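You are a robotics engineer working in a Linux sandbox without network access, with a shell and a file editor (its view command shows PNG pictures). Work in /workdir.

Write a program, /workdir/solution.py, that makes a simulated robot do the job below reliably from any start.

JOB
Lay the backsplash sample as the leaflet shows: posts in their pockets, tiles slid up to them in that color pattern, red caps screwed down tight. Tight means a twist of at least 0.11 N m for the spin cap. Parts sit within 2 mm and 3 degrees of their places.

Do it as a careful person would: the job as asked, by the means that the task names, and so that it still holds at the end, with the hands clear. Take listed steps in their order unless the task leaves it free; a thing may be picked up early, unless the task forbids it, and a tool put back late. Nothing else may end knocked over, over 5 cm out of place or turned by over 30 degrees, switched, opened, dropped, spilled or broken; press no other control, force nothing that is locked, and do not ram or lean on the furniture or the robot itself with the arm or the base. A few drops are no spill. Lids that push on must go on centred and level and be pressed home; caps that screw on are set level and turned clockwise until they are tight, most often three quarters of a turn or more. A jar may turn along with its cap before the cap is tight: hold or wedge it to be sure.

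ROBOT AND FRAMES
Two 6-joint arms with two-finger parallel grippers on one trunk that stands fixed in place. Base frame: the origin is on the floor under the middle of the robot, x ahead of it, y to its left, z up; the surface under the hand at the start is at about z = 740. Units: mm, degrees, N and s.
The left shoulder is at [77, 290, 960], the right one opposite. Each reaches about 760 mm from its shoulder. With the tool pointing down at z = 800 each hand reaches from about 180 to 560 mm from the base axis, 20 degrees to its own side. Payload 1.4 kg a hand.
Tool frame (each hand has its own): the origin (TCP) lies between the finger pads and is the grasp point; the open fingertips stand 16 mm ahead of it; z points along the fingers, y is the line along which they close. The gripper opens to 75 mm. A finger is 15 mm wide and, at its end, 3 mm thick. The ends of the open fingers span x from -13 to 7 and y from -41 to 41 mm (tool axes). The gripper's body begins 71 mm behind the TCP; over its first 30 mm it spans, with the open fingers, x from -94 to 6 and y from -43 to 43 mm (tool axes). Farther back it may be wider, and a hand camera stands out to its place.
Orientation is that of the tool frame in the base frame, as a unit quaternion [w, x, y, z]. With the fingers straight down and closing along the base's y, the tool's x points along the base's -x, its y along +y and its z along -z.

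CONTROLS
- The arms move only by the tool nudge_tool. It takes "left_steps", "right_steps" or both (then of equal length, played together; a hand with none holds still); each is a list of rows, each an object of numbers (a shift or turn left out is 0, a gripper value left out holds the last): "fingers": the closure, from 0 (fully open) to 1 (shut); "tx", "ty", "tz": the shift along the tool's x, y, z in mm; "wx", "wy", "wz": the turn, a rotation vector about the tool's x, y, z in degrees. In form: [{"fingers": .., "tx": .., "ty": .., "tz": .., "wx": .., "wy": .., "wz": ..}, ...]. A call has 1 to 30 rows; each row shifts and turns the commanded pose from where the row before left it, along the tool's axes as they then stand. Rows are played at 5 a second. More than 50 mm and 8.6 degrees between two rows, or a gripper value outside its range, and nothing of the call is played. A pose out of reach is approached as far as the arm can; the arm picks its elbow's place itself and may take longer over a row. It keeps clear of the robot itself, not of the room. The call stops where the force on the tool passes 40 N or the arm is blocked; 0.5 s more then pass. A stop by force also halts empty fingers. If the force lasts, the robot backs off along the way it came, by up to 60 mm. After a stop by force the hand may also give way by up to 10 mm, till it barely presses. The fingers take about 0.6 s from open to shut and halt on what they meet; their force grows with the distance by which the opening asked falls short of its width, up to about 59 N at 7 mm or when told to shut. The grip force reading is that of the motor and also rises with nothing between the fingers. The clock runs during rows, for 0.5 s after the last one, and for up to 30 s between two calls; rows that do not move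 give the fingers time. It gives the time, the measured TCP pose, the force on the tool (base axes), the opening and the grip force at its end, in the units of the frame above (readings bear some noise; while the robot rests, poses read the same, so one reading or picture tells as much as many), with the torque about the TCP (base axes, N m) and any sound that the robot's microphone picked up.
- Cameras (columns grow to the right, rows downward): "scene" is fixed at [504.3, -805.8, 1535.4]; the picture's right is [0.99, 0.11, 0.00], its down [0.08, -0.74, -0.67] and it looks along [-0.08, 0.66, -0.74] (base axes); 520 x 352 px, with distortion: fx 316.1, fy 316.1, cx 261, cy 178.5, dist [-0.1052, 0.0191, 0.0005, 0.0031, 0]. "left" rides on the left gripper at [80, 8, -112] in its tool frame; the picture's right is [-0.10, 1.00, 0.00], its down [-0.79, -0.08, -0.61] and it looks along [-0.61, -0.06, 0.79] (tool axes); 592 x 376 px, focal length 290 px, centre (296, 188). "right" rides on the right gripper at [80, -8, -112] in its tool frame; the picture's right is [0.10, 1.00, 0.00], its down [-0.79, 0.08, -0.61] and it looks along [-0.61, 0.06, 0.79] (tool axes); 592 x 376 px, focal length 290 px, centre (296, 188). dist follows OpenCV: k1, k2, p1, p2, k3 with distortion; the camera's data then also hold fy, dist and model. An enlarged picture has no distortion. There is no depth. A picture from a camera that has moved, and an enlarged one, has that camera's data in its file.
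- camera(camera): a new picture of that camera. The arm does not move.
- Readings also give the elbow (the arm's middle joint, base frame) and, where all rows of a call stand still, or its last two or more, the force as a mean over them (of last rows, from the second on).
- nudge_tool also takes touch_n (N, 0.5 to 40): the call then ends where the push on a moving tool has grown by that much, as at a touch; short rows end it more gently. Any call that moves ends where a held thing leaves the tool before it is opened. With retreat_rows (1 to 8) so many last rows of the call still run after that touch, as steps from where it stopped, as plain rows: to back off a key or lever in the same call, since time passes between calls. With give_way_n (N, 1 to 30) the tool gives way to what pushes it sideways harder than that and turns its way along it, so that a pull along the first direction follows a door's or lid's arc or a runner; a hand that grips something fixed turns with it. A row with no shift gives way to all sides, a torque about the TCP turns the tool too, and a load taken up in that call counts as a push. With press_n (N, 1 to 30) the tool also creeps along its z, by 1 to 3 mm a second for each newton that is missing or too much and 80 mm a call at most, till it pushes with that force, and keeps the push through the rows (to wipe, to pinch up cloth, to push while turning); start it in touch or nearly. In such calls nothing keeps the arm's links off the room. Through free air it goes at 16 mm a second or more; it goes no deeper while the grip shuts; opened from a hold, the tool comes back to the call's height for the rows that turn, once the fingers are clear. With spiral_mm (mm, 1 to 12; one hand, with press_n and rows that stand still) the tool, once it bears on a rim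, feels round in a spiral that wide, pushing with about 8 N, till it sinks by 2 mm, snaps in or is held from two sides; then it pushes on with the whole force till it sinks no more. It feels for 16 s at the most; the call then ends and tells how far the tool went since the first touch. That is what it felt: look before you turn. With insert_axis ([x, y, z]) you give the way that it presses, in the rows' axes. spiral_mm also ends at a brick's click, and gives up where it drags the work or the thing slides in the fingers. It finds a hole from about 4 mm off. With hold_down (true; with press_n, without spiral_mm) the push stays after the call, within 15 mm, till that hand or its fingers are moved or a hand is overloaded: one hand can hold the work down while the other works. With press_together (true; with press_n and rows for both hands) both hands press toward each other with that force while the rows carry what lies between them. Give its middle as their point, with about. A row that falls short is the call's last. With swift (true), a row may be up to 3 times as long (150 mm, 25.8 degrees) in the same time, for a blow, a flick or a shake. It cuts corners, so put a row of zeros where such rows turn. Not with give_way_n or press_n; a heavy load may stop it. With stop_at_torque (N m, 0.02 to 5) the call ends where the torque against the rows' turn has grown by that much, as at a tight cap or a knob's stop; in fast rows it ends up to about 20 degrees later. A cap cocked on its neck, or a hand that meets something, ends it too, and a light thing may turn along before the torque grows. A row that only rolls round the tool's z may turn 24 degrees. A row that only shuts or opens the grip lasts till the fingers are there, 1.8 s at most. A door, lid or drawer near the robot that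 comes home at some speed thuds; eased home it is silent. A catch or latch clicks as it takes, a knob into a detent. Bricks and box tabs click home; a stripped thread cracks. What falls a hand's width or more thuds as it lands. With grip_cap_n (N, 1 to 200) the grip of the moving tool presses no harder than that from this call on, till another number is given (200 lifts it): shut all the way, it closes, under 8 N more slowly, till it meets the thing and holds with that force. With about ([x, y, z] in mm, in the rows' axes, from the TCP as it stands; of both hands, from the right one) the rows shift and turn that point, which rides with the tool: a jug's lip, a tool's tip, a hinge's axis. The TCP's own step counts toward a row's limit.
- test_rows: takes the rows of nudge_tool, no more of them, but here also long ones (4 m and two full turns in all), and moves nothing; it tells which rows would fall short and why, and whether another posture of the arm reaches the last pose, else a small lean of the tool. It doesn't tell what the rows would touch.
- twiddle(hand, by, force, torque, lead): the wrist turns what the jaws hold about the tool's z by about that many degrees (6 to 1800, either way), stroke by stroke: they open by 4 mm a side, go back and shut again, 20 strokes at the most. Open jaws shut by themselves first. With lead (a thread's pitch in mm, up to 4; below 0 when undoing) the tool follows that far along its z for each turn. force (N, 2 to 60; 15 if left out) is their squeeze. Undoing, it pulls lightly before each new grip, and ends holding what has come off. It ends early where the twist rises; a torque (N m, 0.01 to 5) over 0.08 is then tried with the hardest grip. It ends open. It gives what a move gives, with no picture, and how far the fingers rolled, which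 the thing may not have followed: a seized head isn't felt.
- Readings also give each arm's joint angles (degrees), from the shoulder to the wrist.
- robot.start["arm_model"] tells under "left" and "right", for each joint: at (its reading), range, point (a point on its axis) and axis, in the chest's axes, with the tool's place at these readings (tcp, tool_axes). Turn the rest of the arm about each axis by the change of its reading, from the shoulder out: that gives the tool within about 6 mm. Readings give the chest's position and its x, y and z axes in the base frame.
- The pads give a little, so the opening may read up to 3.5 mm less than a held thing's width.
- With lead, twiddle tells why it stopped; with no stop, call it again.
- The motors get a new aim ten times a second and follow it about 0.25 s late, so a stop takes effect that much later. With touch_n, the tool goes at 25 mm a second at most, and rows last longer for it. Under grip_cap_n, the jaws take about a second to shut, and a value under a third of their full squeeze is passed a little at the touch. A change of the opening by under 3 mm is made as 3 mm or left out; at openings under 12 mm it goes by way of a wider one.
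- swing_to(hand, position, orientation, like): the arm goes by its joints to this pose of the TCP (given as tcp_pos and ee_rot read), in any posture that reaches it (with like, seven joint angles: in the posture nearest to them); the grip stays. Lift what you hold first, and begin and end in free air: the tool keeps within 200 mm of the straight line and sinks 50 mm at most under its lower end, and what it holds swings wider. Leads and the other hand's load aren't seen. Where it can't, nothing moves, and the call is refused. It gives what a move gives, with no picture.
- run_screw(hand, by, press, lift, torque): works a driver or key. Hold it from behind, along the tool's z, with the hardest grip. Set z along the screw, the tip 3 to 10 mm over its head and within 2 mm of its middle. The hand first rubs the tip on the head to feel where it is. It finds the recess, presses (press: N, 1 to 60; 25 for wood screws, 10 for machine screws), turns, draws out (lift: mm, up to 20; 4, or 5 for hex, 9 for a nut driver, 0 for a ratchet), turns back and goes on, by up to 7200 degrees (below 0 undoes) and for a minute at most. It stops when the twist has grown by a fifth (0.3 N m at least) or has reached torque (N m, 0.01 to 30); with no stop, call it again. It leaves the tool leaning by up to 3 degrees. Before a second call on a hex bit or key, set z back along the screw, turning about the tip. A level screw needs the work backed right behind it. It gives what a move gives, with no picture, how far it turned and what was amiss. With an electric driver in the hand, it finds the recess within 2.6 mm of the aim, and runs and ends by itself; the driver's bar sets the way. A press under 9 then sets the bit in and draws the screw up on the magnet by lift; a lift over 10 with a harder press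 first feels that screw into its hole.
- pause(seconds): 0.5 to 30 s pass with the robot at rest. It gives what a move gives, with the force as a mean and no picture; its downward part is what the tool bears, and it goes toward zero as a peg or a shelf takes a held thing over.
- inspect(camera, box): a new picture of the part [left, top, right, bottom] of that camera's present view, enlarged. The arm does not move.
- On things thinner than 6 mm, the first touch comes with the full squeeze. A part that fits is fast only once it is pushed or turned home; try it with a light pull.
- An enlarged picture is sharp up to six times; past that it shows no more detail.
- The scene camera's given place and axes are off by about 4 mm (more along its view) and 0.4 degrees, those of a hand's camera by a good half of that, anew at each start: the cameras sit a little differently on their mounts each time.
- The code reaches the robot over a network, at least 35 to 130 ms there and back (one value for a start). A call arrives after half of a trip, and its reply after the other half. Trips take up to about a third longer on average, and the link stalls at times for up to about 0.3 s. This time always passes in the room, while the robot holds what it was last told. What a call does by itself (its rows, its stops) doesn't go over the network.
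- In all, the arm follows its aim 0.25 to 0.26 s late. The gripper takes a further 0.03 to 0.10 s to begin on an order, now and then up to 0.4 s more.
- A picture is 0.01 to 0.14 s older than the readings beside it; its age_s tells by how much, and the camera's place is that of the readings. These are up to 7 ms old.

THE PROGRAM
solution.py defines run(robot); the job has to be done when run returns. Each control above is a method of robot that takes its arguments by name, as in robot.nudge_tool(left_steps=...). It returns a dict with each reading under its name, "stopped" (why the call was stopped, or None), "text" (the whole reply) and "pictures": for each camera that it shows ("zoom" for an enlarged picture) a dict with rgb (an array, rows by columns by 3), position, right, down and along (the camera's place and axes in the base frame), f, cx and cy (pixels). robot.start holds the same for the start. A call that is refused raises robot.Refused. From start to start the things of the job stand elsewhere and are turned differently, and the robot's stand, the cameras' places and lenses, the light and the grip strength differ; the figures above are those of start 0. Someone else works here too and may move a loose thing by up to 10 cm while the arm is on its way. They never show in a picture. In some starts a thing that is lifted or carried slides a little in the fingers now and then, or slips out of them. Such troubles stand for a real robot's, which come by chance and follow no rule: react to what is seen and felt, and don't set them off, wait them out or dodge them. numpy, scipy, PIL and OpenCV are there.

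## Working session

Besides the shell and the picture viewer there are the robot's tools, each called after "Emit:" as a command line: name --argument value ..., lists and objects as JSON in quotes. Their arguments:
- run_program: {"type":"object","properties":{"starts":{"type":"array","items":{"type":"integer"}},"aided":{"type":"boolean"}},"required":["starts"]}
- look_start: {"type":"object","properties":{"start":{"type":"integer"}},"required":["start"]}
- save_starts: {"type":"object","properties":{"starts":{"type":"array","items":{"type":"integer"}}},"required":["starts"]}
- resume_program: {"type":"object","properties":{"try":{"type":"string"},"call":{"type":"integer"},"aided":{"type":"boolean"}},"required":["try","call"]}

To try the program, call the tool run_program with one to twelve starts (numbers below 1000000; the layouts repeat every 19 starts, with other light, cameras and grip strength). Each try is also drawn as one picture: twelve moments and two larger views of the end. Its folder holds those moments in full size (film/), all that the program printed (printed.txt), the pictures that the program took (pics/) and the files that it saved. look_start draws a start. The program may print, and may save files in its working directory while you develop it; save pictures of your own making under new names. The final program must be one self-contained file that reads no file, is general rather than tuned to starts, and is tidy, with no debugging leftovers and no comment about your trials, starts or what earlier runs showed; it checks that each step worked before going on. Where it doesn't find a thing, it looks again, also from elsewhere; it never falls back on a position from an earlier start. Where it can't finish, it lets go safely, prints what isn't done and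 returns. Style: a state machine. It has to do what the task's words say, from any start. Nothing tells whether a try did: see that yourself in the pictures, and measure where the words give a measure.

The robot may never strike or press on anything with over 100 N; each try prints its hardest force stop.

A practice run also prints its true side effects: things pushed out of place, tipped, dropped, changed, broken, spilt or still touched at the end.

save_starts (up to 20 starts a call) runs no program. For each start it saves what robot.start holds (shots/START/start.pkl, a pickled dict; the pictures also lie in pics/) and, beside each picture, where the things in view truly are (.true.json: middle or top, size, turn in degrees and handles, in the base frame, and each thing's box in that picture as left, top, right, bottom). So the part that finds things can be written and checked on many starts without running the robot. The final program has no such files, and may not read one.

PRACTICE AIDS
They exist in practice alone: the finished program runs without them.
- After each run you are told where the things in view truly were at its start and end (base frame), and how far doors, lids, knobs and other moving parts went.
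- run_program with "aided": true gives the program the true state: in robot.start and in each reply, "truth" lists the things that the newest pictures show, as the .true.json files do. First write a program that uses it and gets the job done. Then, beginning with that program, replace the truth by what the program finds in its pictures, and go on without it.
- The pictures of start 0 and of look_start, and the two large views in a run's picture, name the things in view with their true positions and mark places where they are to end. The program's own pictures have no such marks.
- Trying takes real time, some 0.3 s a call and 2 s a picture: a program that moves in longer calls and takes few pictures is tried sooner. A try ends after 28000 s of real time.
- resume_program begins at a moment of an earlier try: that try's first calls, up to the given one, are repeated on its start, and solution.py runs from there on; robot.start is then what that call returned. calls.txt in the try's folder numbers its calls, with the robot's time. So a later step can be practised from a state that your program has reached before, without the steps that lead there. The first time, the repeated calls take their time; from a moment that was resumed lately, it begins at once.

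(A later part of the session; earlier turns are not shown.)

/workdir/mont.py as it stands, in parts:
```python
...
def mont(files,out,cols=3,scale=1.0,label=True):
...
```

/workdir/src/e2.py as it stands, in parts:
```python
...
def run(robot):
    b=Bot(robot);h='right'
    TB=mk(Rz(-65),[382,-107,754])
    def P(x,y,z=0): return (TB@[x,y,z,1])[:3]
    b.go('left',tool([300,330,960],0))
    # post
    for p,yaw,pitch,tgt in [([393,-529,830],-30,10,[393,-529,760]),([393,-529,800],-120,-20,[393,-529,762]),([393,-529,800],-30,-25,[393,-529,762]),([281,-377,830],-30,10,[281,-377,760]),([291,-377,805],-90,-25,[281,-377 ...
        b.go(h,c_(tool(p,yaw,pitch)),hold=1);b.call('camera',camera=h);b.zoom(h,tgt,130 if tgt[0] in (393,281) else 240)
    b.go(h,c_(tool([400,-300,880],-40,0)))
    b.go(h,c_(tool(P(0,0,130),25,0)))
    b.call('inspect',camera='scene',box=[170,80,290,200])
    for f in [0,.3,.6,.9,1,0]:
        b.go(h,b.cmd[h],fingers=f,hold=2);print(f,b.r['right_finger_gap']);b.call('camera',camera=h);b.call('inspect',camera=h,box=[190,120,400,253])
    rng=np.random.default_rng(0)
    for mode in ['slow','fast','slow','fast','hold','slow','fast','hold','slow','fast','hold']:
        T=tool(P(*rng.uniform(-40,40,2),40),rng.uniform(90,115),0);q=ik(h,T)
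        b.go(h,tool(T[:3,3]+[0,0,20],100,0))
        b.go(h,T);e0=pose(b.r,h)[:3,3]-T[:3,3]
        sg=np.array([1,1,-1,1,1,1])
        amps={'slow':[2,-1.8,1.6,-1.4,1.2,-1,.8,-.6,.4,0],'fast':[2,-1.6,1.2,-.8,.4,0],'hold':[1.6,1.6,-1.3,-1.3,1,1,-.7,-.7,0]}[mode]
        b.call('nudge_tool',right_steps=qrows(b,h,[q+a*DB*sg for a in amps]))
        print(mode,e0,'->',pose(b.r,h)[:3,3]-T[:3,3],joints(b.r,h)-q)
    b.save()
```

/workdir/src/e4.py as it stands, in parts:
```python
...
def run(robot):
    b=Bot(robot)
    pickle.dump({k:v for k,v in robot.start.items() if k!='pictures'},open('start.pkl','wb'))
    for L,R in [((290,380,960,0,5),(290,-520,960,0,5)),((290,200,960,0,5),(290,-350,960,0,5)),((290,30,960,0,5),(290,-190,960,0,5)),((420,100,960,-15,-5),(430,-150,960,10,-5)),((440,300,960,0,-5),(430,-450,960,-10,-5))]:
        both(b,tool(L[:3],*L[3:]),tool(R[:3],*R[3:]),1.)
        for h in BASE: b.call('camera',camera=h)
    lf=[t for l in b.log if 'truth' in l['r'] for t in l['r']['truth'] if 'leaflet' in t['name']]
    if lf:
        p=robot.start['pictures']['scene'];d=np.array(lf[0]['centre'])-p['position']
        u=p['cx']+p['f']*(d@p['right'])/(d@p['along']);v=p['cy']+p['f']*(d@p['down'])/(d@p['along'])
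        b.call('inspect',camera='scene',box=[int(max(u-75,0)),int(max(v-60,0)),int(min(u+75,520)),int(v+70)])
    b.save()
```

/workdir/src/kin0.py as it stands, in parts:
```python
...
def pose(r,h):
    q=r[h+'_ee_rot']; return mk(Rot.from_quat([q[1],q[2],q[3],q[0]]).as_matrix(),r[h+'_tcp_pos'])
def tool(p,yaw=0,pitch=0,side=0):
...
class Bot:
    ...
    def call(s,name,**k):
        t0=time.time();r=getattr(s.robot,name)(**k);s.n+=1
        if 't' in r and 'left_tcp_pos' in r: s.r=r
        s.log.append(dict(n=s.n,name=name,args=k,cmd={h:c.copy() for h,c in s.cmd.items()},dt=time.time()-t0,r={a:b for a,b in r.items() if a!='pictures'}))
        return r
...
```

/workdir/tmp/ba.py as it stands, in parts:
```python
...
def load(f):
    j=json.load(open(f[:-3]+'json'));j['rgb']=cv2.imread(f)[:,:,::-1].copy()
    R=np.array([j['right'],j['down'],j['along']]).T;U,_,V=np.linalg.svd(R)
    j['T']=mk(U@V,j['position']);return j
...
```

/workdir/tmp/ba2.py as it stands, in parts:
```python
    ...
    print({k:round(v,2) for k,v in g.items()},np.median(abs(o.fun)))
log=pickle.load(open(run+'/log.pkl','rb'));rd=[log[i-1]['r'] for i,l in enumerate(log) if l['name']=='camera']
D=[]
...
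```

View /workdir/tmp/m.png

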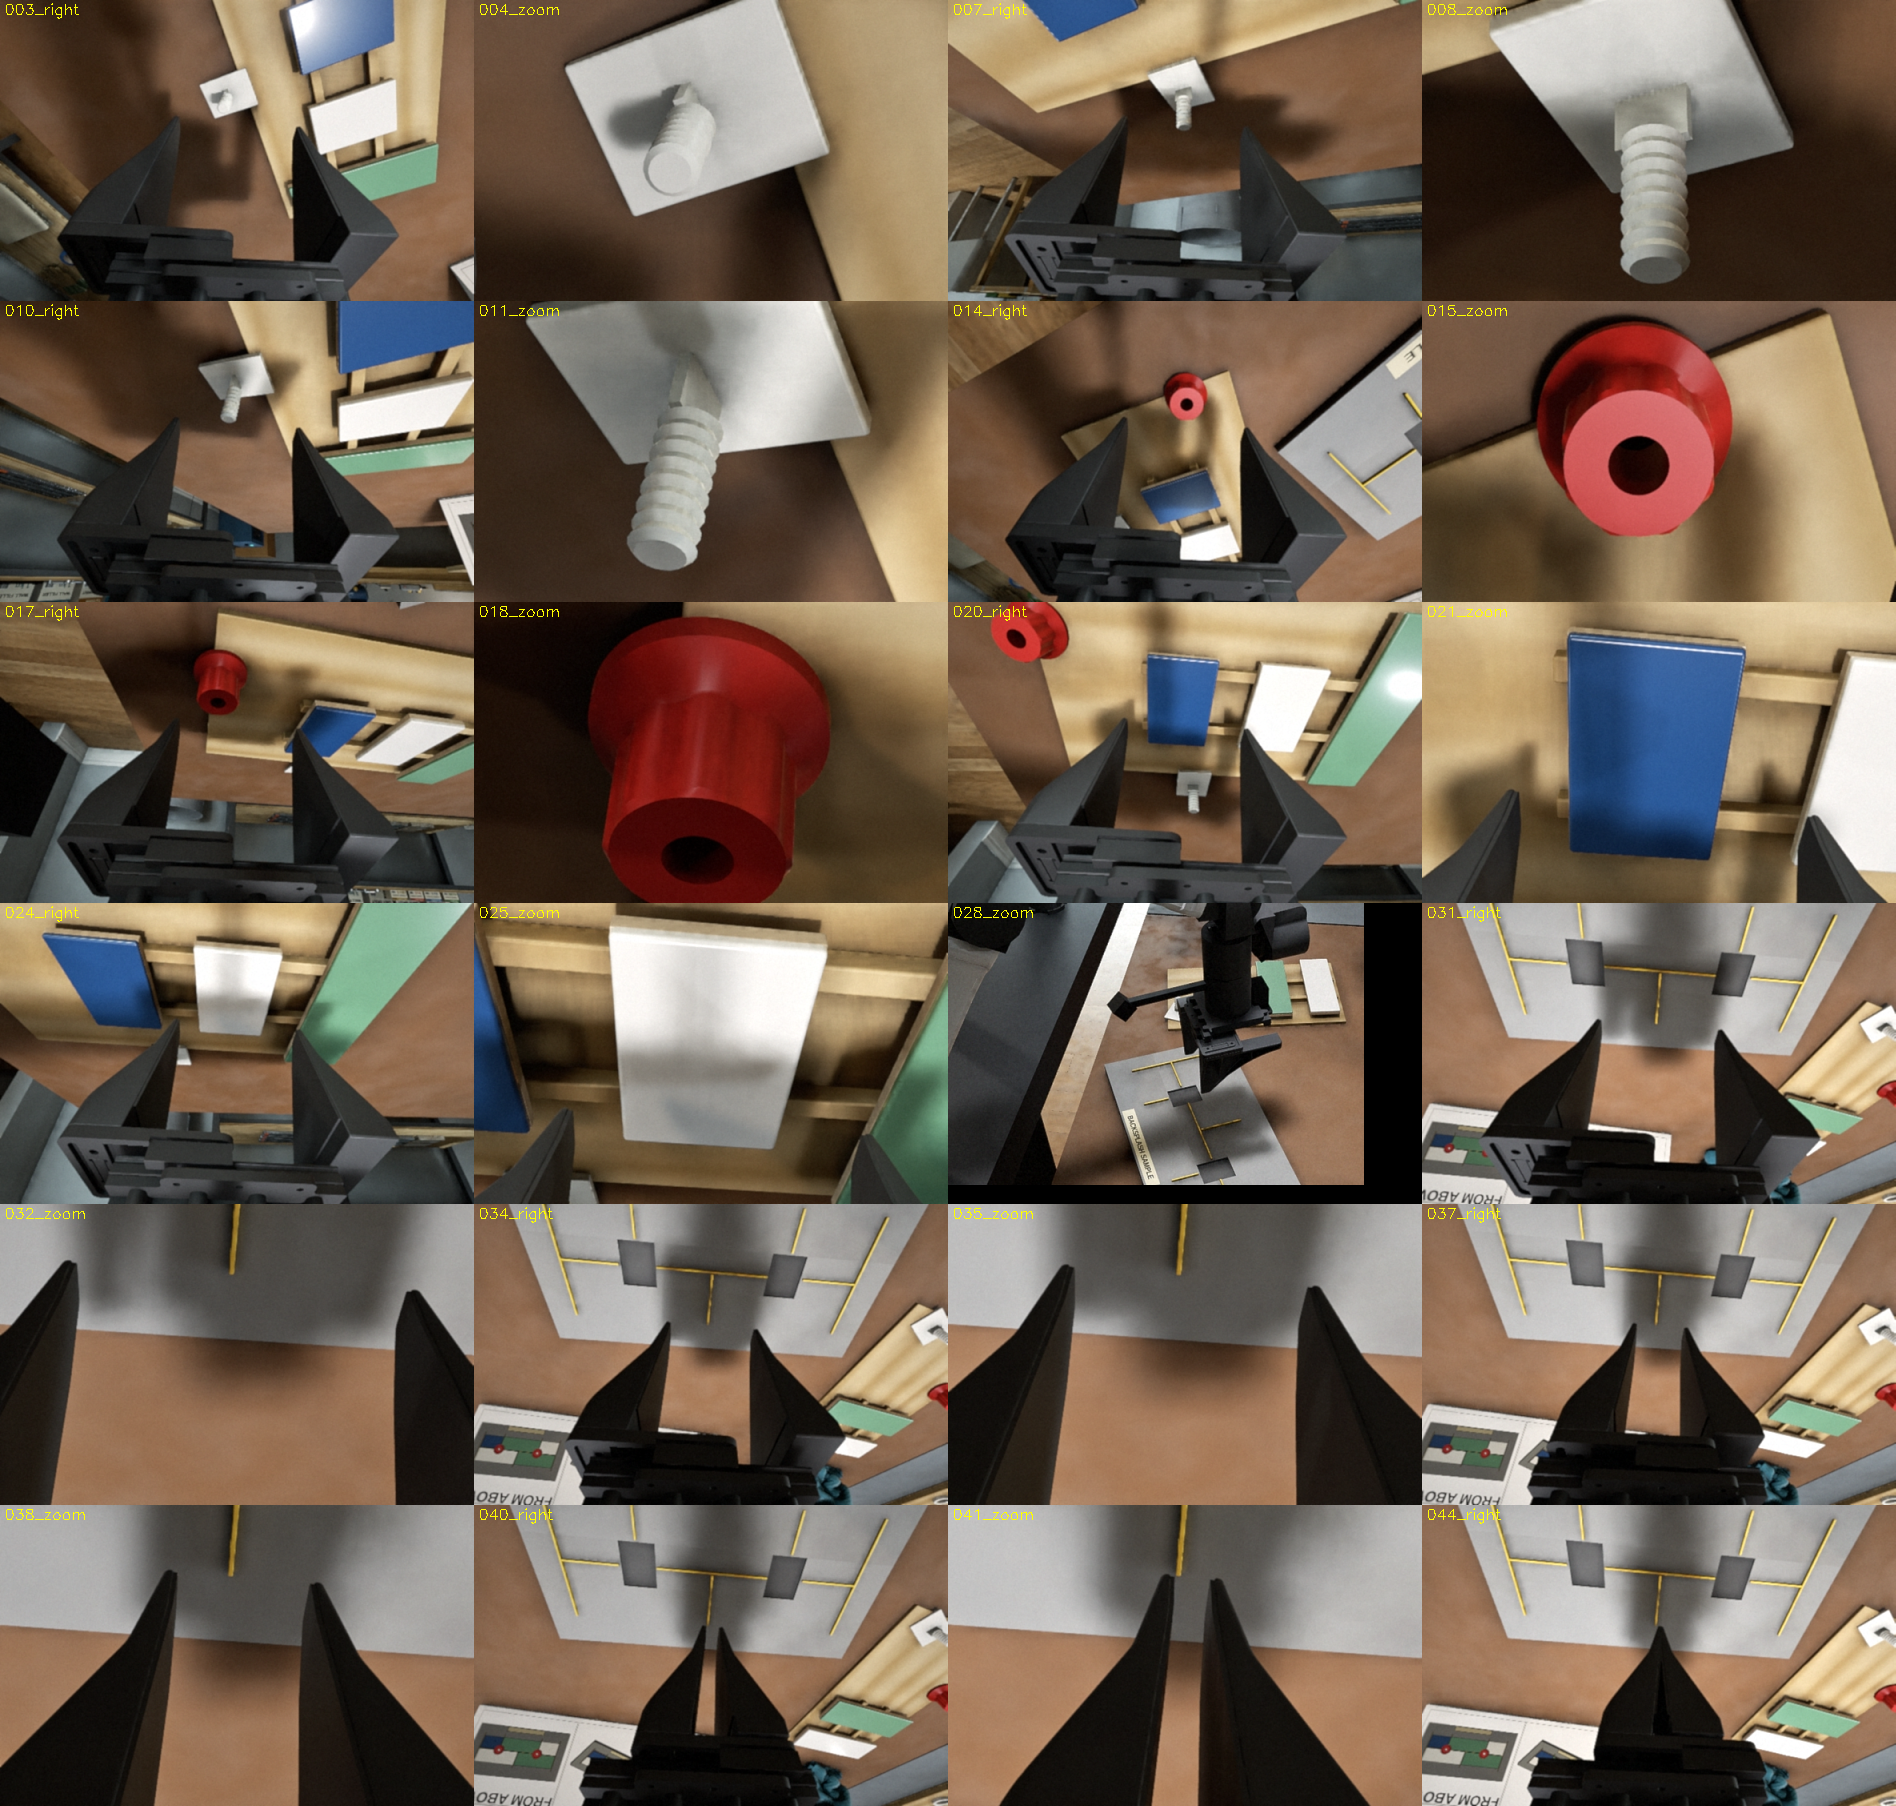

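```bash
mkdir -p /workdir/parts && cd /workdir && cat > parts/a_geom.py <<'E'
"""Lays the backsplash sample: posts into their pockets, tiles slid up to them, caps screwed down.

Units are mm, degrees, N and s. A pose is a 4 x 4 matrix; unless said otherwise it is in the base frame.
"""
import itertools
from dataclasses import dataclass, field

import cv2
import numpy as np
from scipy.ndimage import gaussian_filter1d
from scipy.spatial.transform import Rotation

# ---------------------------------------------------------------- geometry

UP = np.array([0., 0., 1.])
DOWN = np.diag([-1., 1., -1.])


def rot(x=0., y=0., z=0.):
    """The matrix of a rotation vector."""
    return cv2.Rodrigues(np.radians([float(x), float(y), float(z)]))[0]


def rotvec(R):
    return Rotation.from_matrix(R).as_rotvec(degrees=True)


def frame(R=None, p=(0., 0., 0.)):
    T = np.eye(4)
    if R is not None:
        T[:3, :3] = R
    T[:3, 3] = p
    return T


def shift(x=0., y=0., z=0.):
    return frame(p=(x, y, z))


def turn(x=0., y=0., z=0.):
    return frame(rot(x, y, z))


def flat(x, y, z, yaw):
    """The pose of a thing that lies level."""
    return frame(rot(z=yaw), (x, y, z))


def inv(T):
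    return frame(T[:3, :3].T, -T[:3, :3].T @ T[:3, 3])


def apply(T, points):
    return np.asarray(points, float) @ T[:3, :3].T + T[:3, 3]


def twist(T):
    """A pose as its shift and rotation vector."""
    return np.r_[T[:3, 3], rotvec(T[:3, :3])]


def untwist(x):
    return frame(rot(*x[3:]), x[:3])


def yaw_of(T):
    return np.degrees(np.arctan2(T[1, 0] - T[0, 1], T[0, 0] + T[1, 1]))


def tilt_of(T):
    return np.degrees(np.arccos(np.clip(T[2, 2], -1, 1)))


def levelled(T, z):
    return flat(T[0, 3], T[1, 3], z, yaw_of(T))


def wrap(angle, period=360.):
    return (angle + period / 2) % period - period / 2


def norm(v):
    return np.linalg.norm(v, axis=-1)


def apart(A, B):
    """The distance between two poses as seen from above."""
    return norm(A[:2, 3] - B[:2, 3])


def rectangle(length, width, z, x=0., y=0.):
    return np.array([[x + i * length / 2, y + j * width / 2, z] for i, j in ((-1, -1), (1, -1), (1, 1), (-1, 1))])


def circle(radius, z, count=32):
    a = np.arange(count) * 2 * np.pi / count
    return np.c_[radius * np.cos(a), radius * np.sin(a), np.full(count, float(z))]


def block(length, width, low, high):
    return np.r_[rectangle(length, width, low), rectangle(length, width, high)]


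def drum(radius, low, high):
    return np.r_[circle(radius, low), circle(radius, high)]


# ---------------------------------------------------------------- kinematics

SIDE = {'left': 1, 'right': -1}
UPPER_ARM, FOREARM, WRIST_DROP, HAND = 264., (245., 0., 60.), 74., (44., 0., 166.3)
JOINT_LOW = np.array([-148., -88., 24., -88., -88., -118.])
JOINT_HIGH = np.array([148., 118., 175., 88., 88., 118.])


def arm_root(hand):
    return np.array([60., 300. * SIDE[hand], 960.])


def forward(hand, q):
    R = rot(z=q[0])
    p = arm_root(hand) + R @ (20., 0., 0.)
    R = R @ rot(y=q[1])
    p = p + R @ (0., 0., UPPER_ARM)
    R = R @ rot(y=q[2] - 90)
    p = p + R @ FOREARM
    R = R @ rot(y=q[3] - 90)
    p = p + R @ (0., 0., -WRIST_DROP)
    R = R @ rot(x=q[4]) @ rot(z=q[5]) @ DOWN
    return frame(R, p + R @ HAND)


def inverse(hand, T):
    """The joint angles for a pose of the tool, or None where it is out of reach."""
    wrist = T[:3, 3] - T[:3, :3] @ HAND - arm_root(hand)
    swing = np.degrees(np.arctan2(wrist[1], wrist[0]))
    back = rot(z=-swing)
    M = back @ T[:3, :3] @ DOWN
    pitch, side, roll = np.degrees([np.arctan2(M[0, 2], M[2, 2]), np.arcsin(np.clip(-M[1, 2], -1, 1)),
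                                    np.arctan2(M[1, 0], M[1, 1])])
    x, _, z = back @ wrist + rot(y=pitch) @ (0., 0., WRIST_DROP) - (20., 0., 0.)
    forearm = np.hypot(FOREARM[0], FOREARM[2])
    cosine = (x * x + z * z - UPPER_ARM ** 2 - forearm ** 2) / (2 * UPPER_ARM * forearm)
    if abs(cosine) > 1:
        return None
    bend = np.arccos(cosine)
    lift = np.degrees(np.arctan2(x, z) - np.arctan2(forearm * np.sin(bend), UPPER_ARM + forearm * np.cos(bend)))
    elbow = np.degrees(bend + np.arctan2(FOREARM[2], FOREARM[0]))
    return np.array([swing, lift, elbow, pitch + 180 - lift - elbow, side, roll])


def jacobian(hand, q):
    """The tool's shift and turn, in base axes, for a degree of each joint."""
    T = forward(hand, q)
    moved = [forward(hand, q + 0.01 * e) for e in np.eye(6)]
    return np.array([np.r_[M[:3, 3] - T[:3, 3], rotvec(M[:3, :3] @ T[:3, :3].T)] for M in moved]).T / 0.01


def tool_pose(p, yaw=0., pitch=0., side=0.):
    """Fingers down at p; a pitch below 0 points them away from the camera's side."""
    return frame(rot(z=yaw) @ DOWN @ rot(y=pitch) @ rot(x=side), p)

E
cat > parts/b_shapes.py <<'E'

# ---------------------------------------------------------------- what the things look like

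TABLE, BOARD_TOP = 740., 754.
BOARD_SIZE = (370., 200.)
PITCH = 76.4
TILE_WIDTH, TILE_HEIGHT, GLAZE = 50., 8., 2.5
POCKET, POCKET_DEPTH = (35.2, 45.2), 3.5
FOOT, FOOT_HEIGHT, STEM_RADIUS, POST_HEIGHT = (34., 44.), 3., 4.5, 35.5
FLANGE_RADIUS, KNOB_RADIUS, BORE_RADIUS, CAP_HEIGHT = 19., 12.6, 5., 29.
FINGERTIP = 16.3


def share(rgb, weights):
    return rgb @ np.float32(weights) / (rgb.sum(-1) + 24)


def red(rgb):
    return 2.5 * np.clip(share(rgb, (1, -2, 1)), 0.05, 0.33)


def green(rgb):
    return 5 * share(rgb, (-1, 1, 0))


def blue(rgb):
    return 2 * share(rgb, (-1, 0, 1))


def yellow(rgb):
    return 3 * np.minimum(share(rgb, (1, 0, -1)), share(rgb, (0, 1.25, -1.25)))


def pale(rgb):
    return np.log(rgb[..., 2] + 25)


def dark(rgb):
    return -np.log(rgb.mean(-1) + 25)


def hollow(rgb):
    return -np.log(rgb[..., 0] + 25)


@dataclass
class Contour:
    """A line to look for. The tone is higher inside a face or a solid than around it, or along a ridge."""
    form: str
    vertices: np.ndarray
    tone: object
    wall: float = 0.


@dataclass
class Shape:
    """A thing's contours and convex solids, in a frame on the middle of its underside (the board's: its top)."""
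    contours: list
    solids: list
    spacing: float
    size: tuple


def tile_shape(length, tone):
    glaze = block(length - 0.2, TILE_WIDTH - 0.2, TILE_HEIGHT - GLAZE, TILE_HEIGHT - 0.3)
    return Shape([Contour('solid', glaze, tone)], [block(length, TILE_WIDTH, 0, TILE_HEIGHT)], 3., (length, TILE_WIDTH))


def rib(a, b):
    return Contour('ridge', np.array([[*a, 2.], [*b, 2.]]), yellow)


def board_shape():
    contours = [rib((-54, 0), (54, 0)), rib((0, 5), (0, 60)), Contour('face', rectangle(*BOARD_SIZE, 0), pale)]
    for s in (-1, 1):
        contours += [rib((s * 2 * PITCH, -60), (s * 2 * PITCH, -5)), rib((s * 2 * PITCH, 5), (s * 2 * PITCH, 60)),
                     rib((s * PITCH, -28), (s * PITCH, -60)), rib((s * 99, 0), (s * 147, 0)),
                     Contour('face', rectangle(*POCKET, 0, x=s * PITCH), dark)]
    return Shape(contours, [], 4., BOARD_SIZE)


SHAPES = {
    'board': board_shape(),
    'post': Shape([Contour('face', rectangle(*FOOT, FOOT_HEIGHT), pale, wall=FOOT_HEIGHT)],
                  [block(*FOOT, 0, FOOT_HEIGHT), drum(STEM_RADIUS + 0.5, FOOT_HEIGHT, POST_HEIGHT)], 1.5, FOOT),
    'cap': Shape([Contour('solid', drum(FLANGE_RADIUS, 0, 3), red),
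                  Contour('solid', drum(KNOB_RADIUS, 8, CAP_HEIGHT), red),
                  Contour('face', circle(BORE_RADIUS, CAP_HEIGHT), hollow)],
                 [drum(FLANGE_RADIUS, 0, 3), drum(KNOB_RADIUS, 3, CAP_HEIGHT)], 1.5, (38., 38.)),
    'green long tile': tile_shape(150., green),
    'white long tile': tile_shape(150., pale),
    'white half tile': tile_shape(74., pale),
    'blue half tile': tile_shape(74., blue),
}


def gripper_solids(gap):
    """Convex pieces, in the tool frame, that together cover the gripper."""
    tip = [(5, 0, 16.3), (5, 2.5, 16.3), (-8, 0, 15), (-8, 3, 15)]
    knee = [(5, 0, -10.6), (4, 8.4, -10.6), (-23, 0, -10.6), (-23, 5, -10.6)]
    root = [(5, 0, -65), (3, 26, -50), (3, 26, -65), (-50, 0, -42), (-50, 10, -50), (-60, 0, -65), (-60, 20, -65)]
    fingers = [(np.array(piece) + (0, gap / 2, 0)) * (1, s, 1) for s in (-1, 1) for piece in (tip + knee, knee + root)]
    return fingers + [block(100, 118, -100, -60) + (-45, 0, 0)]

E
cat > parts/c_vision.py <<'E'

# ---------------------------------------------------------------- pictures

class View:
    """A picture from a hand's camera, with the readings that go with it."""

    def __init__(self, picture, arm):
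        self.rgb = np.asarray(picture['rgb'], np.float32)
        self.f, self.centre = picture['f'], np.array([picture['cx'], picture['cy']])
        self.arm, self.q, self.gap = arm, arm.q.copy(), arm.gap

    @property
    def tool(self):
        return self.arm.true_pose(self.q)

    @property
    def camera(self):
        return self.tool @ self.arm.mount

    def project(self, points):
        """Pixels for points in the camera's frame."""
        return self.centre + self.f * points[..., :2] / np.maximum(points[..., 2:], 5.)

    def sample(self, image, pixels, outside=0):
        x, y = np.float32(pixels[..., 0] - 0.5), np.float32(pixels[..., 1] - 0.5)
        return cv2.remap(image, x, y, cv2.INTER_LINEAR, borderMode=cv2.BORDER_CONSTANT, borderValue=outside)

    def shade(self, solids, margin):
        """A mask of the pixels that these solids (in the camera's frame) hide, grown by a margin in mm."""
        mask = np.zeros(self.rgb.shape[:2], np.uint8)
        for solid in solids:
            if solid[:, 2].min() > 5:
                hull = cv2.convexHull(np.int32(np.clip(self.project(solid), -9000, 9000)))
                cv2.fillConvexPoly(mask, hull, 255)
                cv2.polylines(mask, [hull], True, 255, int(np.clip(2 * margin * self.f / solid[:, 2].max(), 1, 80)))
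        return mask

    def hidden(self, solids=(), margin=1.5):
        """A mask of what the gripper and these solids (in the base frame) hide."""
        from_tool, from_base = inv(self.arm.mount), inv(self.camera)
        return self.shade([apply(from_tool, s) for s in gripper_solids(self.gap)]
                          + [apply(from_base, s) for s in solids], margin)


def trace(contour, T, view, spacing):
    """Points along a contour, as seen with the thing at T in the camera's frame, and their outward normals."""
    ring = contour.vertices
    if contour.form == 'solid':
        ring = ring[cv2.convexHull(np.float32(view.project(apply(T, ring))), clockwise=True, returnPoints=False).ravel()]
    if contour.form != 'ridge':
        ring = np.r_[ring, ring[:1]]
    sides = np.diff(ring, axis=0)
    lengths = norm(sides)
    ends = np.cumsum(lengths)
    along = np.arange(spacing / 2, ends[-1], spacing * (2 if ends[-1] > 600 else 1))
    index = np.searchsorted(ends, along)
    left = ends[index] - along
    keep = (lengths[index] < 10) | (np.minimum(left, lengths[index] - left) > 1.5)
    index, left = index[keep], left[keep]
    tangents = sides[index] / lengths[index, None]
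    points = ring[index + 1] - tangents * left[:, None]
    step = view.project(apply(T, points + 0.1 * tangents)) - view.project(apply(T, points))
    return points, np.c_[-step[:, 1], step[:, 0]] / (norm(step)[:, None] + 1e-9)


def match(shape, T, view, mask, reach):
    """Searches across each contour, within reach (mm). Gives points, normals, found pixels and strengths."""
    rows = []
    for number, contour in enumerate(shape.contours):
        points, normals = trace(contour, T, view, shape.spacing)
        seen = apply(T, points)
        pixels = view.project(seen)
        covers = [c.vertices for c in shape.contours if c.form == 'solid' and c is not contour]
        covers = covers if contour.form == 'solid' else shape.solids[1:] if contour.wall else []
        blind = mask | view.shade([apply(T, c) for c in covers], 1.) if covers else mask
        free = (view.sample(blind, pixels[None], 255)[0] == 0) & (seen[:, 2] > 30) if len(points) else []
        if not np.any(free):
            continue
        points, normals, seen, pixels = points[free], normals[free], seen[free], pixels[free]
        scale = view.f / np.median(seen[:, 2])
        blur = max(0.7, 0.3 * scale)
        pad = 3 * blur + scale * (4 if contour.form == 'ridge' else contour.wall)
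        offsets = np.arange(-np.ceil(reach * scale + pad), np.ceil(reach * scale + pad) + 0.1, 0.5)
        rays = pixels[:, None] + offsets[:, None] * normals[:, None]
        tone = contour.tone(view.sample(view.rgb, rays))
        blocked = view.sample(blind, rays, 255) > 0
        if contour.form == 'ridge':
            width = max(1.6 * scale, 1.)
            score = 2.5 * (gaussian_filter1d(tone, 1.5 * width, axis=1) - gaussian_filter1d(tone, 4 * width, axis=1))
        else:
            score = -5 * blur * gaussian_filter1d(tone, 2 * blur, axis=1, order=1)
        score[cv2.dilate(np.uint8(blocked), np.ones((1, 2 * int(2 * blur) + 1))) > 0] = 0
        if contour.wall:
            drop = ((view.project(apply(T, points - contour.wall * UP)) - pixels) * normals).sum(1)
            lower = np.minimum(np.arange(len(offsets)) + np.int32(2 * np.maximum(drop, 0))[:, None], len(offsets) - 1)
            score = np.sqrt(np.maximum(score, 0) + 0.003)
            score = (0.6 * score + 0.4 * np.take_along_axis(score, lower, 1)) ** 2
        near = np.exp(-0.5 * (offsets / (reach * scale)) ** 2) * (abs(offsets) <= 1.2 * reach * scale + 1)
        peak = np.pad((score[:, 1:-1] >= score[:, :-2]) & (score[:, 1:-1] > score[:, 2:]), ((0, 0), (1, 1)))
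        best = np.clip((score * near * peak).argmax(1), 1, len(offsets) - 2)
        a, b, c = (score[np.arange(len(best)), best + k] for k in (-1, 0, 1))
        found = offsets[best] + 0.25 * np.clip((a - c) / np.minimum(a - 2 * b + c, -1e-9), -1, 1)
        strength = np.clip(b / 0.12, 0, 1) * (b > 0.04) * (near[best] > 0)
        rows.append(np.c_[points, normals, pixels + found[:, None] * normals, strength, np.full(len(b), number)])
    return np.concatenate(rows) if rows else np.zeros((0, 9))


@dataclass
class Fit:
    """A measured pose. Support is the share of the contour in sight that agrees with it, length that part in mm."""
    pose: np.ndarray
    support: float
    length: float
    information: np.ndarray
    surprise: float = 0.

    def good(self, support=0.6, length=40.):
        return self.support >= support and self.length >= length

    def doubt(self):
        """The standard deviations of the pose, along and about its own axes."""
        return np.sqrt(np.diag(np.linalg.inv(self.information)))


def fit(shape, views, guess, spread, reaches=(6, 3, 1.5, 1), covers=(), masks=None):
    """Moves a shape from the guess, which is good to this spread in its own axes, onto its edges in the pictures."""
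    masks = masks or [view.hidden(covers) for view in views]
    cameras = [inv(view.camera) for view in views]
    prior = np.diag(1 / np.square(np.asarray(spread, float)))
    pose, information, agree = guess, prior, np.zeros(0)
    for reach in reaches:
        found = [match(shape, C @ pose, view, mask, reach) for C, view, mask in zip(cameras, views, masks)]
        if sum(len(m) for m in found) < 6:
            return Fit(guess, 0., 0., prior)
        for slack in (0.5, 0.3, 0.2, 0.15):
            information, gradient, agree = prior.copy(), prior @ twist(inv(guess) @ pose), []
            for C, view, m in zip(cameras, views, found):
                T = C @ pose
                seen = apply(T, m[:, :3])
                depth = seen[:, 2]
                miss = ((view.project(seen) - m[:, 5:7]) * m[:, 3:5]).sum(1) * depth / view.f
                pull = np.c_[m[:, 3:5], -(m[:, 3:5] * seen[:, :2]).sum(1) / depth] @ T[:3, :3]
                J = np.c_[pull, np.radians(np.cross(m[:, :3], pull))]
                noise = np.hypot(0.25, 0.6 * depth / view.f)
                weight = m[:, 7] / noise ** 2 / 2 / (1 + (miss / np.maximum(slack * reach, 0.7 * noise)) ** 2)
                information += J.T @ (J * weight[:, None])
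                gradient += J.T @ (miss * weight)
                agree.append((m[:, 7] > 0) & (abs(miss) < 1.5 * noise))
            pose = pose @ untwist(-np.linalg.solve(information, gradient))
            agree = np.concatenate(agree)
    off = twist(inv(guess) @ pose)
    return Fit(pose, agree.mean(), agree.sum() * shape.spacing / len(views), information, np.sqrt(off @ prior @ off))


# ---------------------------------------------------------------- finding things

WORK_AREA = ((130., 760.), (-790., 560.))


class Plan:
    """A picture laid out flat at a height, as seen from above: rows run along y, columns along x."""

    def __init__(self, view, z, step=1., covers=(), radius=430.):
        self.step, self.z, self.eye = step, z, view.camera[:3, 3]
        axes = [np.arange(max(low, c - radius), max(min(high, c + radius), low + 9), step)
                for (low, high), c in zip(WORK_AREA, self.eye)]
        self.origin = np.array([axes[0][0], axes[1][0]])
        x, y = np.meshgrid(*axes)
        seen = apply(inv(view.camera), np.dstack([x, y, np.full(x.shape, z)]))
        pixels = view.project(seen)
        self.rgb = view.sample(cv2.GaussianBlur(view.rgb, (0, 0), 0.6), pixels)
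        self.valid = (view.sample(view.hidden(covers), pixels, 255) == 0) & (seen[..., 2] > 30)
        self.valid[[0, -1]] = self.valid[:, [0, -1]] = False
        self.rim = cv2.dilate(np.uint8(~self.valid), np.ones((5, 5))) > 0

    def blobs(self, mask, opening):
        """Rectangles round the patches of a mask: pose, length, width, fill, and the share of outline cut off."""
        kernel = cv2.getStructuringElement(cv2.MORPH_ELLIPSE, (opening, opening))
        mask = cv2.morphologyEx(np.uint8(mask & self.valid), cv2.MORPH_OPEN, kernel)
        for outline in cv2.findContours(mask, cv2.RETR_EXTERNAL, cv2.CHAIN_APPROX_NONE)[0]:
            if 60 < len(outline) < 600:
                centre, (a, b), angle = cv2.minAreaRect(outline)
                pose = flat(*(self.origin + self.step * np.array(centre)), self.z, angle + 90 * (b > a))
                cut = self.rim[outline[:, 0, 1], outline[:, 0, 0]].mean()
                yield pose, max(a, b) * self.step, min(a, b) * self.step, cv2.contourArea(outline) / (a * b + 1), cut

    def masks(self, kind):
        rgb = self.rgb
        if kind == 'cap':
            return [(share(rgb, (1, -2, 1)) > level) & (rgb[..., 0] > 1.6 * rgb[..., 2]) for level in (0.19, 0.25)]
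        if 'green' in kind:
            tint = np.minimum(share(rgb, (-1, 1, 0)), share(rgb, (0, 1, -1)) + 0.01)
            return [tint > level for level in (0.012, 0.03, 0.06)]
        if 'blue' in kind:
            tint = np.minimum(share(rgb, (-0.5, 0, 0.5)), share(rgb, (0, -1, 1)))
            return [tint > level for level in (0.02, 0.05, 0.09)]
        neutral = (share(rgb, (1, 0, -1)) < 0.09) & (share(rgb, (-1, 1, 0)) < 0.035) & (share(rgb, (-1, 0, 1)) < 0.07)
        return [neutral & (rgb[..., 2] > level) for level in (45, 70, 95, 120, 145, 165, 185, 200, 215)]

    def guesses(self, kind):
        """Rough poses of the patches that have a thing's colour and size."""
        length, width = sorted(SHAPES[kind].size, reverse=True)
        found = []
        for mask in self.masks(kind):
            for pose, a, b, fill, cut in self.blobs(mask, 13 if kind == 'post' else 7):
                if kind == 'cap':
                    fits = 27 < b < 52 and a < 85 and fill > 0.6
                elif kind == 'post':
                    fits = 22 < b < 48 and 30 < a < 62 and fill > 0.7
                else:
                    fits = 0.85 < a / length < 1.2 and 0.8 < b / width < 1.3 and fill > 0.62
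                if fits and cut < 0.3:
                    found.append((cut - fill + abs(a / length - 1) + abs(b / width - 1), pose))
        kept = []
        for _, pose in sorted(found, key=lambda f: f[0]):
            if all(apart(pose, other) > 15 for other in kept):
                kept.append(pose)
        return kept


def board_guesses(view, covers=()):
    """Rough poses of the board, from the pattern of its yellow ribs on grey."""
    plan = Plan(view, BOARD_TOP + 2, 1.5, covers)
    tone = np.float32(yellow(plan.rgb))
    around = cv2.morphologyEx(tone, cv2.MORPH_OPEN, np.ones((7, 7)))
    ribs = np.float32((tone - around > 0.15) & (cv2.dilate(around, np.ones((7, 7))) < 0.25) & ~plan.rim)
    if ribs.sum() < 60:
        return []
    grey = np.float32(((abs(around) < 0.25) - 1.) * plan.valid)
    small = [cv2.resize(image, None, fx=1 / 3, fy=1 / 3, interpolation=cv2.INTER_AREA) for image in (ribs, grey)]
    step, half = 4.5, 48
    near = cv2.GaussianBlur(small[0], (0, 0), 1.)
    best = []
    for yaw in range(0, 360, 4):
        lines, area = np.zeros((2, 2 * half + 1, 2 * half + 1), np.float32)
        spot = lambda points: np.int32(np.round(apply(turn(z=yaw), points)[:, :2] / step + half))
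        cv2.polylines(lines, [spot(c.vertices) for c in SHAPES['board'].contours if c.form == 'ridge'], False, 1)
        cv2.fillConvexPoly(area, spot(rectangle(350, 180, 0)), 1)
        score = (cv2.filter2D(near, -1, lines, borderType=cv2.BORDER_CONSTANT)
                 + 0.015 * cv2.filter2D(small[1], -1, area, borderType=cv2.BORDER_CONSTANT))
        _, top, _, place = cv2.minMaxLoc(score)
        best.append((top, flat(*(plan.origin + step * np.array(place) + 1.5), BOARD_TOP, yaw)))
    top, pose = max(best, key=lambda b: b[0])
    return [pose, pose @ turn(z=180)] if top > 3 else []


def find_board(view, covers=()):
    """The board in one picture, whichever way it lies, or None."""
    fits = [fit(SHAPES['board'], [view], guess, (15, 15, 12, 4, 4, 4), (14, 10, 6, 3, 2), covers)
            for guess in board_guesses(view, covers)]
    fits.sort(key=lambda f: -f.support)
    if fits and fits[0].good(0.7, 450) and fits[0].support > fits[1].support + 0.04:
        return fits[0]
    return None


def refine(kind, views, rough, height, covers=(), slack=1.):
    """Fits a loose thing that stands upright near a rough pose, with its underside at about this height."""
    pose = levelled(rough, height)
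    if kind.endswith('tile'):
        return fit(SHAPES[kind], views, pose, (10, 10, 4 * slack, 1.5 * slack, 1.5 * slack, 8), (8, 4, 2, 1.5), covers)
    spread = (10, 10, 4 * slack, 10, 10, 20)
    starts = [pose @ turn(z=90), pose] if kind == 'post' else [pose]
    fits = [fit(SHAPES[kind], views, start, spread, (8, 6, 4, 2.5, 1.5, 1), covers) for start in starts]
    return max(fits, key=lambda f: f.support - 0.04 * f.surprise ** 2)


def find_parts(view, kinds, covers=(), slack=1.):
    """The loose things of these kinds that a picture shows, as pairs of kind and fit."""
    found, plans = [], {}
    for kind in kinds:
        underside, level = {'post': (744., 747.), 'cap': (744., 757.)}.get(kind, (BOARD_TOP, BOARD_TOP + 7))
        if level not in plans:
            plans[level] = Plan(view, level, covers=covers)
        for rough in plans[level].guesses(kind):
            result = refine(kind, [view], rough, underside, covers, slack)
            if result.good(0.6, 0.9 * sum(SHAPES[kind].size)) and result.surprise < 4:
                found.append((kind, result))
    return found

E
cat > tmp/off.py <<'E'
import sys,json,glob,pickle,os
sys.path.insert(0,'/workdir')
from mont import mont
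for p in ('a_geom','b_shapes','c_vision'): exec(open(f'/workdir/parts/{p}.py').read())
np.set_printoptions(precision=2,suppress=True,linewidth=190)
def reading_pose(r,h):
    q=r[h+'_ee_rot']; return frame(Rotation.from_quat([q[1],q[2],q[3],q[0]]).as_matrix(),r[h+'_tcp_pos'])
def loadpic(f):
    j=json.load(open(f[:-3]+'json'));j['rgb']=cv2.imread(f)[:,:,::-1].copy()
    R=np.array([j['right'],j['down'],j['along']]).T;U,_,V=np.linalg.svd(R)
    j['T']=frame(U@V,j['position']);return j
class FakeArm:
    def __init__(s,h): s.hand=h;s.offset=np.zeros(6);s.mount=None
    def true_pose(s,q): return forward(s.hand,q+s.offset)
def oldrun(run):
    log=pickle.load(open(run+'/log.pkl','rb'));arms={h:FakeArm(h) for h in SIDE};views=[];truth={}
    files=[f for f in sorted(glob.glob(run+'/pics/*.png')) if '/000_' not in f];k=0
    for l in log:
        for t in l['r'].get('truth',[]): truth[(t['name'],tuple(t['centre']))]=t
        if 'left_tcp_pos' in l['r']: r=l['r']
        if l['name'] in('camera','inspect'):
            f=files[k];k+=1;h=l['args']['camera']
            if h=='scene': continue
            j=loadpic(f);a=arms[h];a.q=inverse(h,reading_pose(r,h));a.gap=r[h+'_finger_gap']
            if a.mount is None: a.mount=inv(reading_pose(r,h))@j['T']
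            v=View(j,a);v.file=f;v.given=inv(reading_pose(r,h))@j['T'];views.append(v)
    return arms,views,list(truth.values())
def draw(view,items,im=None,mask=True):
    if im is None:
        im=np.uint8(view.rgb[:,:,::-1]).copy()
        if mask: cv2.drawContours(im,cv2.findContours(view.hidden(),cv2.RETR_LIST,cv2.CHAIN_APPROX_NONE)[0],-1,(255,0,255),1)
    for kind,f in items:
        sh=SHAPES[kind];T=inv(view.camera)@f.pose
        for c in sh.contours:
            P,n=trace(c,T,view,sh.spacing*1.3);S=apply(T,P)
            for u in view.project(S[S[:,2]>30]):
                if 0<=u[0]<im.shape[1] and 0<=u[1]<im.shape[0]: im[int(u[1]),int(u[0])]=(0,0,255) if kind!='cap' else (255,255,0)
        u=view.project(T[:3,3]);cv2.putText(im,'%s %.2f'%(kind[:7],f.support),(int(u[0])-20,int(u[1])),0,.4,(0,0,0),1)
    return im
E
cat mont.py; cat > tmp/t1.py <<'E'
from off import *
import time
out=[]
for s in sys.argv[1:]:
    arms,views,truth=oldrun(f'/workdir/runs/009_start{s}')
    b=[t for t in truth if 'backer' in t['name']][0];TB=flat(*b['centre'][:2],754,b['yaw'])
    print(s,twist(views[0].given),twist(views[2].given))
    for v in views:
        t0=time.time();f=find_board(v)
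        if f:
            C=TB@inv(f.pose)@v.camera
            print(s,v.file[-13:],'%.2f %d'%(f.support,f.length),twist(inv(TB)@f.pose),f.doubt(),'dq',inverse(v.arm.hand,C@inv(v.arm.mount))-v.q,'%.1fs'%(time.time()-t0))
        out.append(draw(v,[('board',f)] if f else []))
mont(out[:12],'/workdir/tmp/m.png',4,0.8)
E
cd tmp && python3 t1.py 1 2 3
```

```text
import sys,cv2,numpy as np
def mont(files,out,cols=3,scale=1.0,label=True):
    ims=[]
    for f in files:
        im=cv2.imread(f) if isinstance(f,str) else f
        im=cv2.resize(im,None,fx=scale,fy=scale,interpolation=cv2.INTER_CUBIC if scale>1 else cv2.INTER_AREA)
        if label and isinstance(f,str): cv2.putText(im,f.split('/')[-1][:-4],(4,14),0,0.5,(0,255,255),1)
        ims.append(im)
    H=max(i.shape[0] for i in ims);W=max(i.shape[1] for i in ims)
    rows=(len(ims)+cols-1)//cols
    a=np.zeros((rows*H,cols*W,3),np.uint8)
    for k,i in enumerate(ims): a[k//cols*H:k//cols*H+i.shape[0],k%cols*W:k%cols*W+i.shape[1]]=i
    cv2.imwrite(out,a)
if __name__=='__main__':
    mont(sys.argv[4:],sys.argv[1],int(sys.argv[2]),float(sys.argv[3]))
1 [  80.01    7.89 -111.35  -28.43  -31.43   91.76] [  79.63    7.84 -111.61  -28.41  -31.52   91.68]
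1 003_right.png 0.99 668 [ 0.76 15.74 15.3   0.71  1.66 -1.87] [0.88 0.4  0.74 0.26 0.18 0.15] dq [ 1.82 -0.8   1.86 -1.21 -1.8  -0.07] 0.3s
1 /005_left.png 1.00 1136 [-13.17   8.34  -7.86  -3.43   0.19   4.67] [0.41 0.35 0.53 0.17 0.13 0.1 ] dq [-1.2  -2.4   2.27 -3.21  0.67 -3.44] 0.4s
1 006_right.png 0.99 1184 [-5.24  6.02 11.99 -0.13  2.21 -1.73] [0.32 0.16 0.43 0.19 0.1  0.06] dq [ 1.67  0.17  0.3  -0.63 -2.2  -0.14] 0.5s
1 /008_left.png 0.94 1180 [-18.65  -1.68  -8.72  -2.86   1.13   4.54] [0.13 0.19 0.33 0.17 0.13 0.07] dq [-1.51 -1.62  1.54 -2.77  0.85 -3.01] 0.5s
1 009_right.png 0.99 1276 [-5.9  -7.12  4.06 -1.55  2.42 -1.62] [0.13 0.13 0.28 0.17 0.11 0.06] dq [ 1.45  0.92 -1.   -0.09 -2.88 -0.06] 0.5s
1 /012_left.png 0.97 1056 [-3.74  6.18 -0.92 -2.98 -0.18  4.46] [0.24 0.18 0.45 0.2  0.12 0.07] dq [-1.37 -3.34  4.85 -4.3   0.92 -3.19] 0.5s
1 013_right.png 1.00 696 [-7.78 -5.39  4.55 -1.22  2.75 -0.99] [0.27 0.18 0.6  0.27 0.18 0.1 ] dq [ 1.49  1.27 -1.83  0.87 -3.03 -0.2 ] 0.5s
2 [  79.81    7.49 -111.72  -28.64  -31.34   91.92] [  79.69    7.66 -111.66  -28.54  -31.27   91.8 ]
2 /002_left.png 0.99 1208 [ 19.42  -9.74 -20.87   0.68  -3.08   1.68] [0.72 0.26 0.6  0.2  0.09 0.08] dq [ 0.37 -0.75  0.9  -0.68 -2.94 -2.28] 0.4s
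2 /005_left.png 1.00 1192 [14.91 -8.5  -8.1  -0.8  -2.73  1.4 ] [0.45 0.29 0.61 0.19 0.13 0.08] dq [ 0.88 -0.23  0.6  -0.99 -2.55 -2.5 ] 0.4s
2 006_right.png 0.99 1096 [-10.72   1.16  -9.45   1.     1.47  -1.88] [0.52 0.59 0.64 0.16 0.15 0.14] dq [-0.43  1.3  -1.12 -0.52  1.55  2.44] 0.4s
2 /009_left.png 1.00 1020 [11.19 -4.82  1.87 -1.71 -1.94  1.47] [0.14 0.23 0.31 0.21 0.14 0.09] dq [ 1.2   0.21 -0.08 -0.53 -2.36 -2.81] 0.5s
2 010_right.png 1.00 980 [-9.56  0.51 -4.09  0.3   1.38 -1.81] [0.39 0.55 0.76 0.16 0.17 0.12] dq [-0.79  0.56 -0.57 -0.35  1.12  2.7 ] 0.5s
2 /012_left.png 1.00 1240 [ 7.37 -9.66 -3.45 -1.43 -1.74  1.95] [0.13 0.12 0.31 0.2  0.11 0.06] dq [ 0.63 -0.04  0.01 -0.01 -2.46 -2.38] 0.5s
2 013_right.png 1.00 1196 [-3.82 -3.01 -3.28 -0.07  1.   -1.66] [0.12 0.19 0.32 0.18 0.12 0.08] dq [-0.51  0.28 -0.64  0.29  1.19  2.07] 0.5s
2 /015_left.png 0.99 816 [  9.17 -13.65 -12.64  -0.3   -2.55   2.11] [0.56 0.14 0.6  0.25 0.15 0.07] dq [ 0.61 -0.59  1.06 -0.69 -2.74 -2.53] 0.5s
3 [  79.59    7.65 -111.45  -28.45  -31.46   91.71] [  79.68    7.71 -111.78  -28.42  -31.43   91.65]
3 003_right.png 0.99 660 [-3.   12.72  0.63 -0.54  0.45  2.87] [0.62 0.48 0.8  0.29 0.25 0.14] dq [-0.09 -0.24  1.08 -0.02  0.13 -2.78] 0.4s
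3 /005_left.png 0.85 492 [-0.73 16.98 10.06 -0.98  1.24 -2.69] [0.96 0.31 1.   0.38 0.34 0.15] dq [ 0.19  2.08 -1.42  0.74  0.4   2.54] 0.4s
3 006_right.png 0.99 1084 [ 3.57  4.53  1.31 -0.96 -0.61  2.79] [0.16 0.13 0.35 0.22 0.15 0.07] dq [ 0.06  0.37 -0.56  0.98 -0.6  -2.93] 0.5s
3 /009_left.png 0.95 1052 [-10.34  13.37  12.94  -0.69   2.38  -2.61] [0.18 0.12 0.39 0.24 0.13 0.06] dq [ 0.93  2.43 -2.23  2.01  0.83  1.75] 0.5s
3 010_right.png 0.97 1236 [ 8.27  1.44 -0.47 -0.33 -1.81  2.85] [0.14 0.11 0.2  0.18 0.11 0.06] dq [ 0.33  0.55 -1.01  1.14 -1.42 -3.32] 0.5s
```

View /workdir/tmp/m.png

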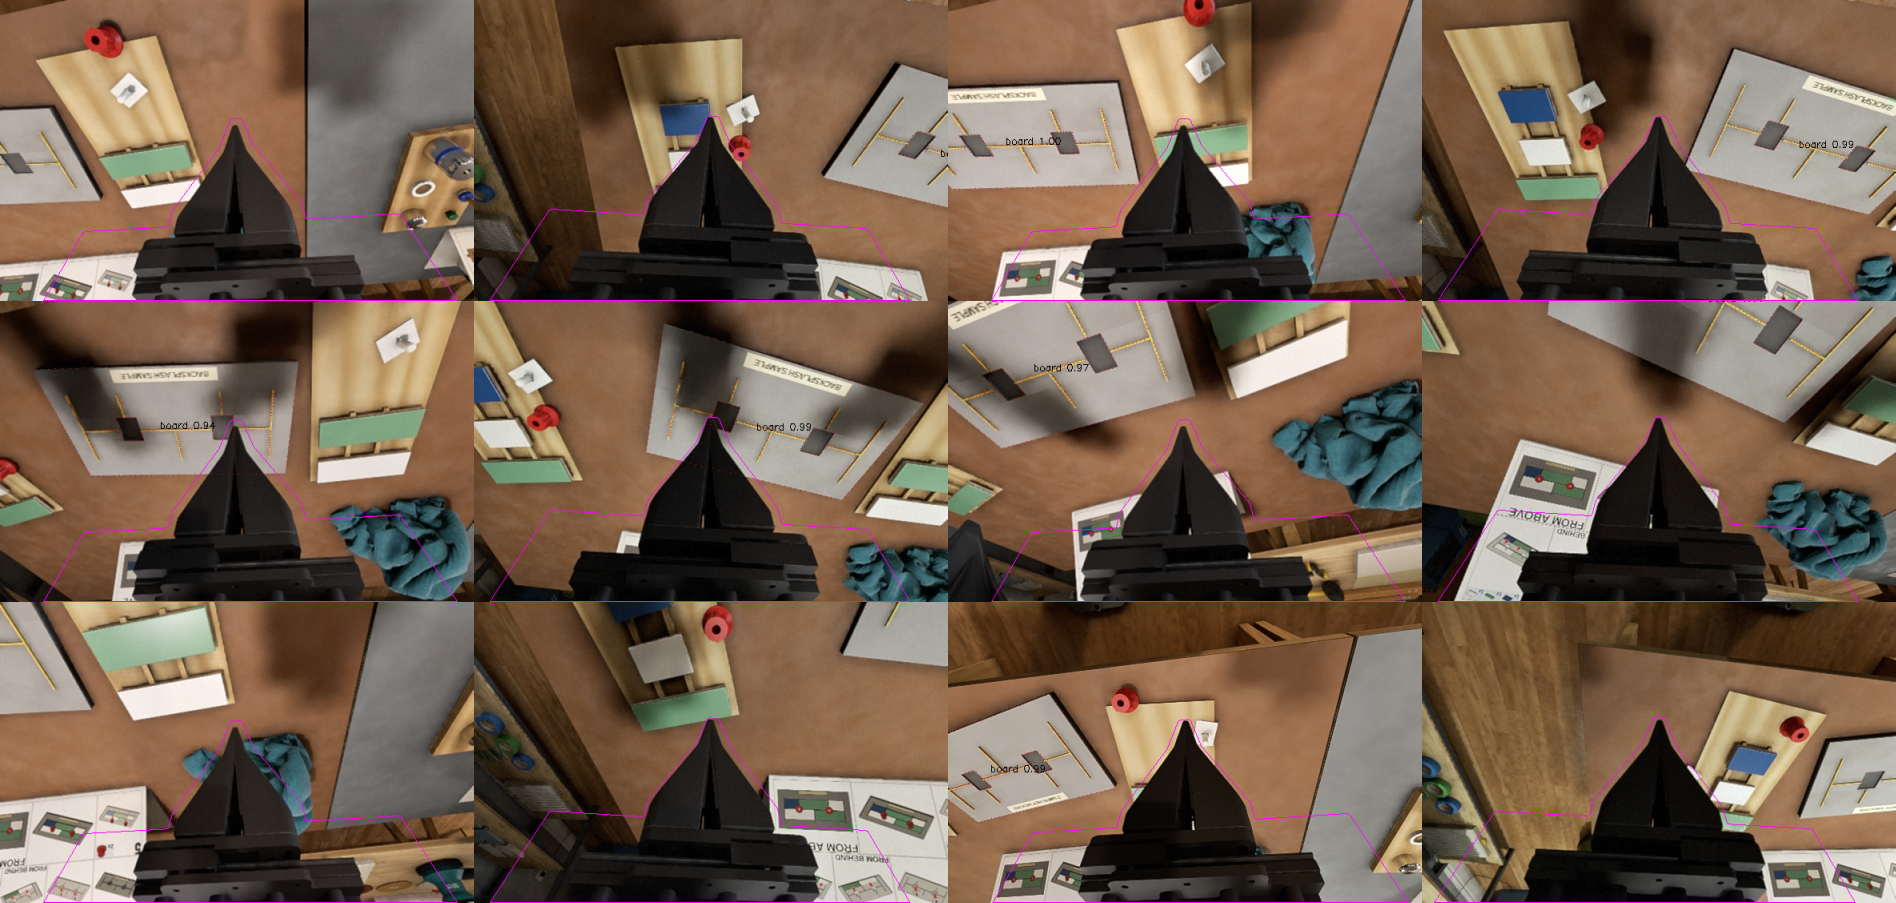

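```bash
cd /workdir/tmp && cat > t2.py <<'E'
from off import *
D=[]
for run in sorted(glob.glob('/workdir/runs/009_start*'))+['/workdir/runs/006_start0','/workdir/runs/006_start19']:
    arms,views,truth=oldrun(run)
    b=[t for t in truth if 'backer' in t['name']][0];n=0
    for v in views:
        if v.f>300: continue
        f=find_board(v)
        if f:
            f=fit(SHAPES['board'],[v],f.pose,(50,50,50,20,20,20),(2,1.5))
            D.append(dict(run=run,hand=v.arm.hand,q=v.q,mount=v.arm.mount,Tco=inv(v.camera)@f.pose,info=f.information,truth=flat(*b['centre'][:2],754,b['yaw']),file=v.file));n+=1
            e=twist(inv(D[-1]['truth'])@f.pose)
            if abs(e[5])>10 or norm(e[:3])>50: print('BAD',v.file,e)
    print(run[-8:],n,end='; ')
pickle.dump(D,open('boardviews.pkl','wb'))
E
python3 t2.py
```

```text
9_start1 7; _start11 7; _start14 7; _start15 7; _start16 9; 9_start2 8; 9_start3 5; 9_start4 9; 9_start5 7; 9_start7 7; 9_start8 7; 9_start9 7; 6_start0 11; _start19 12; 
```

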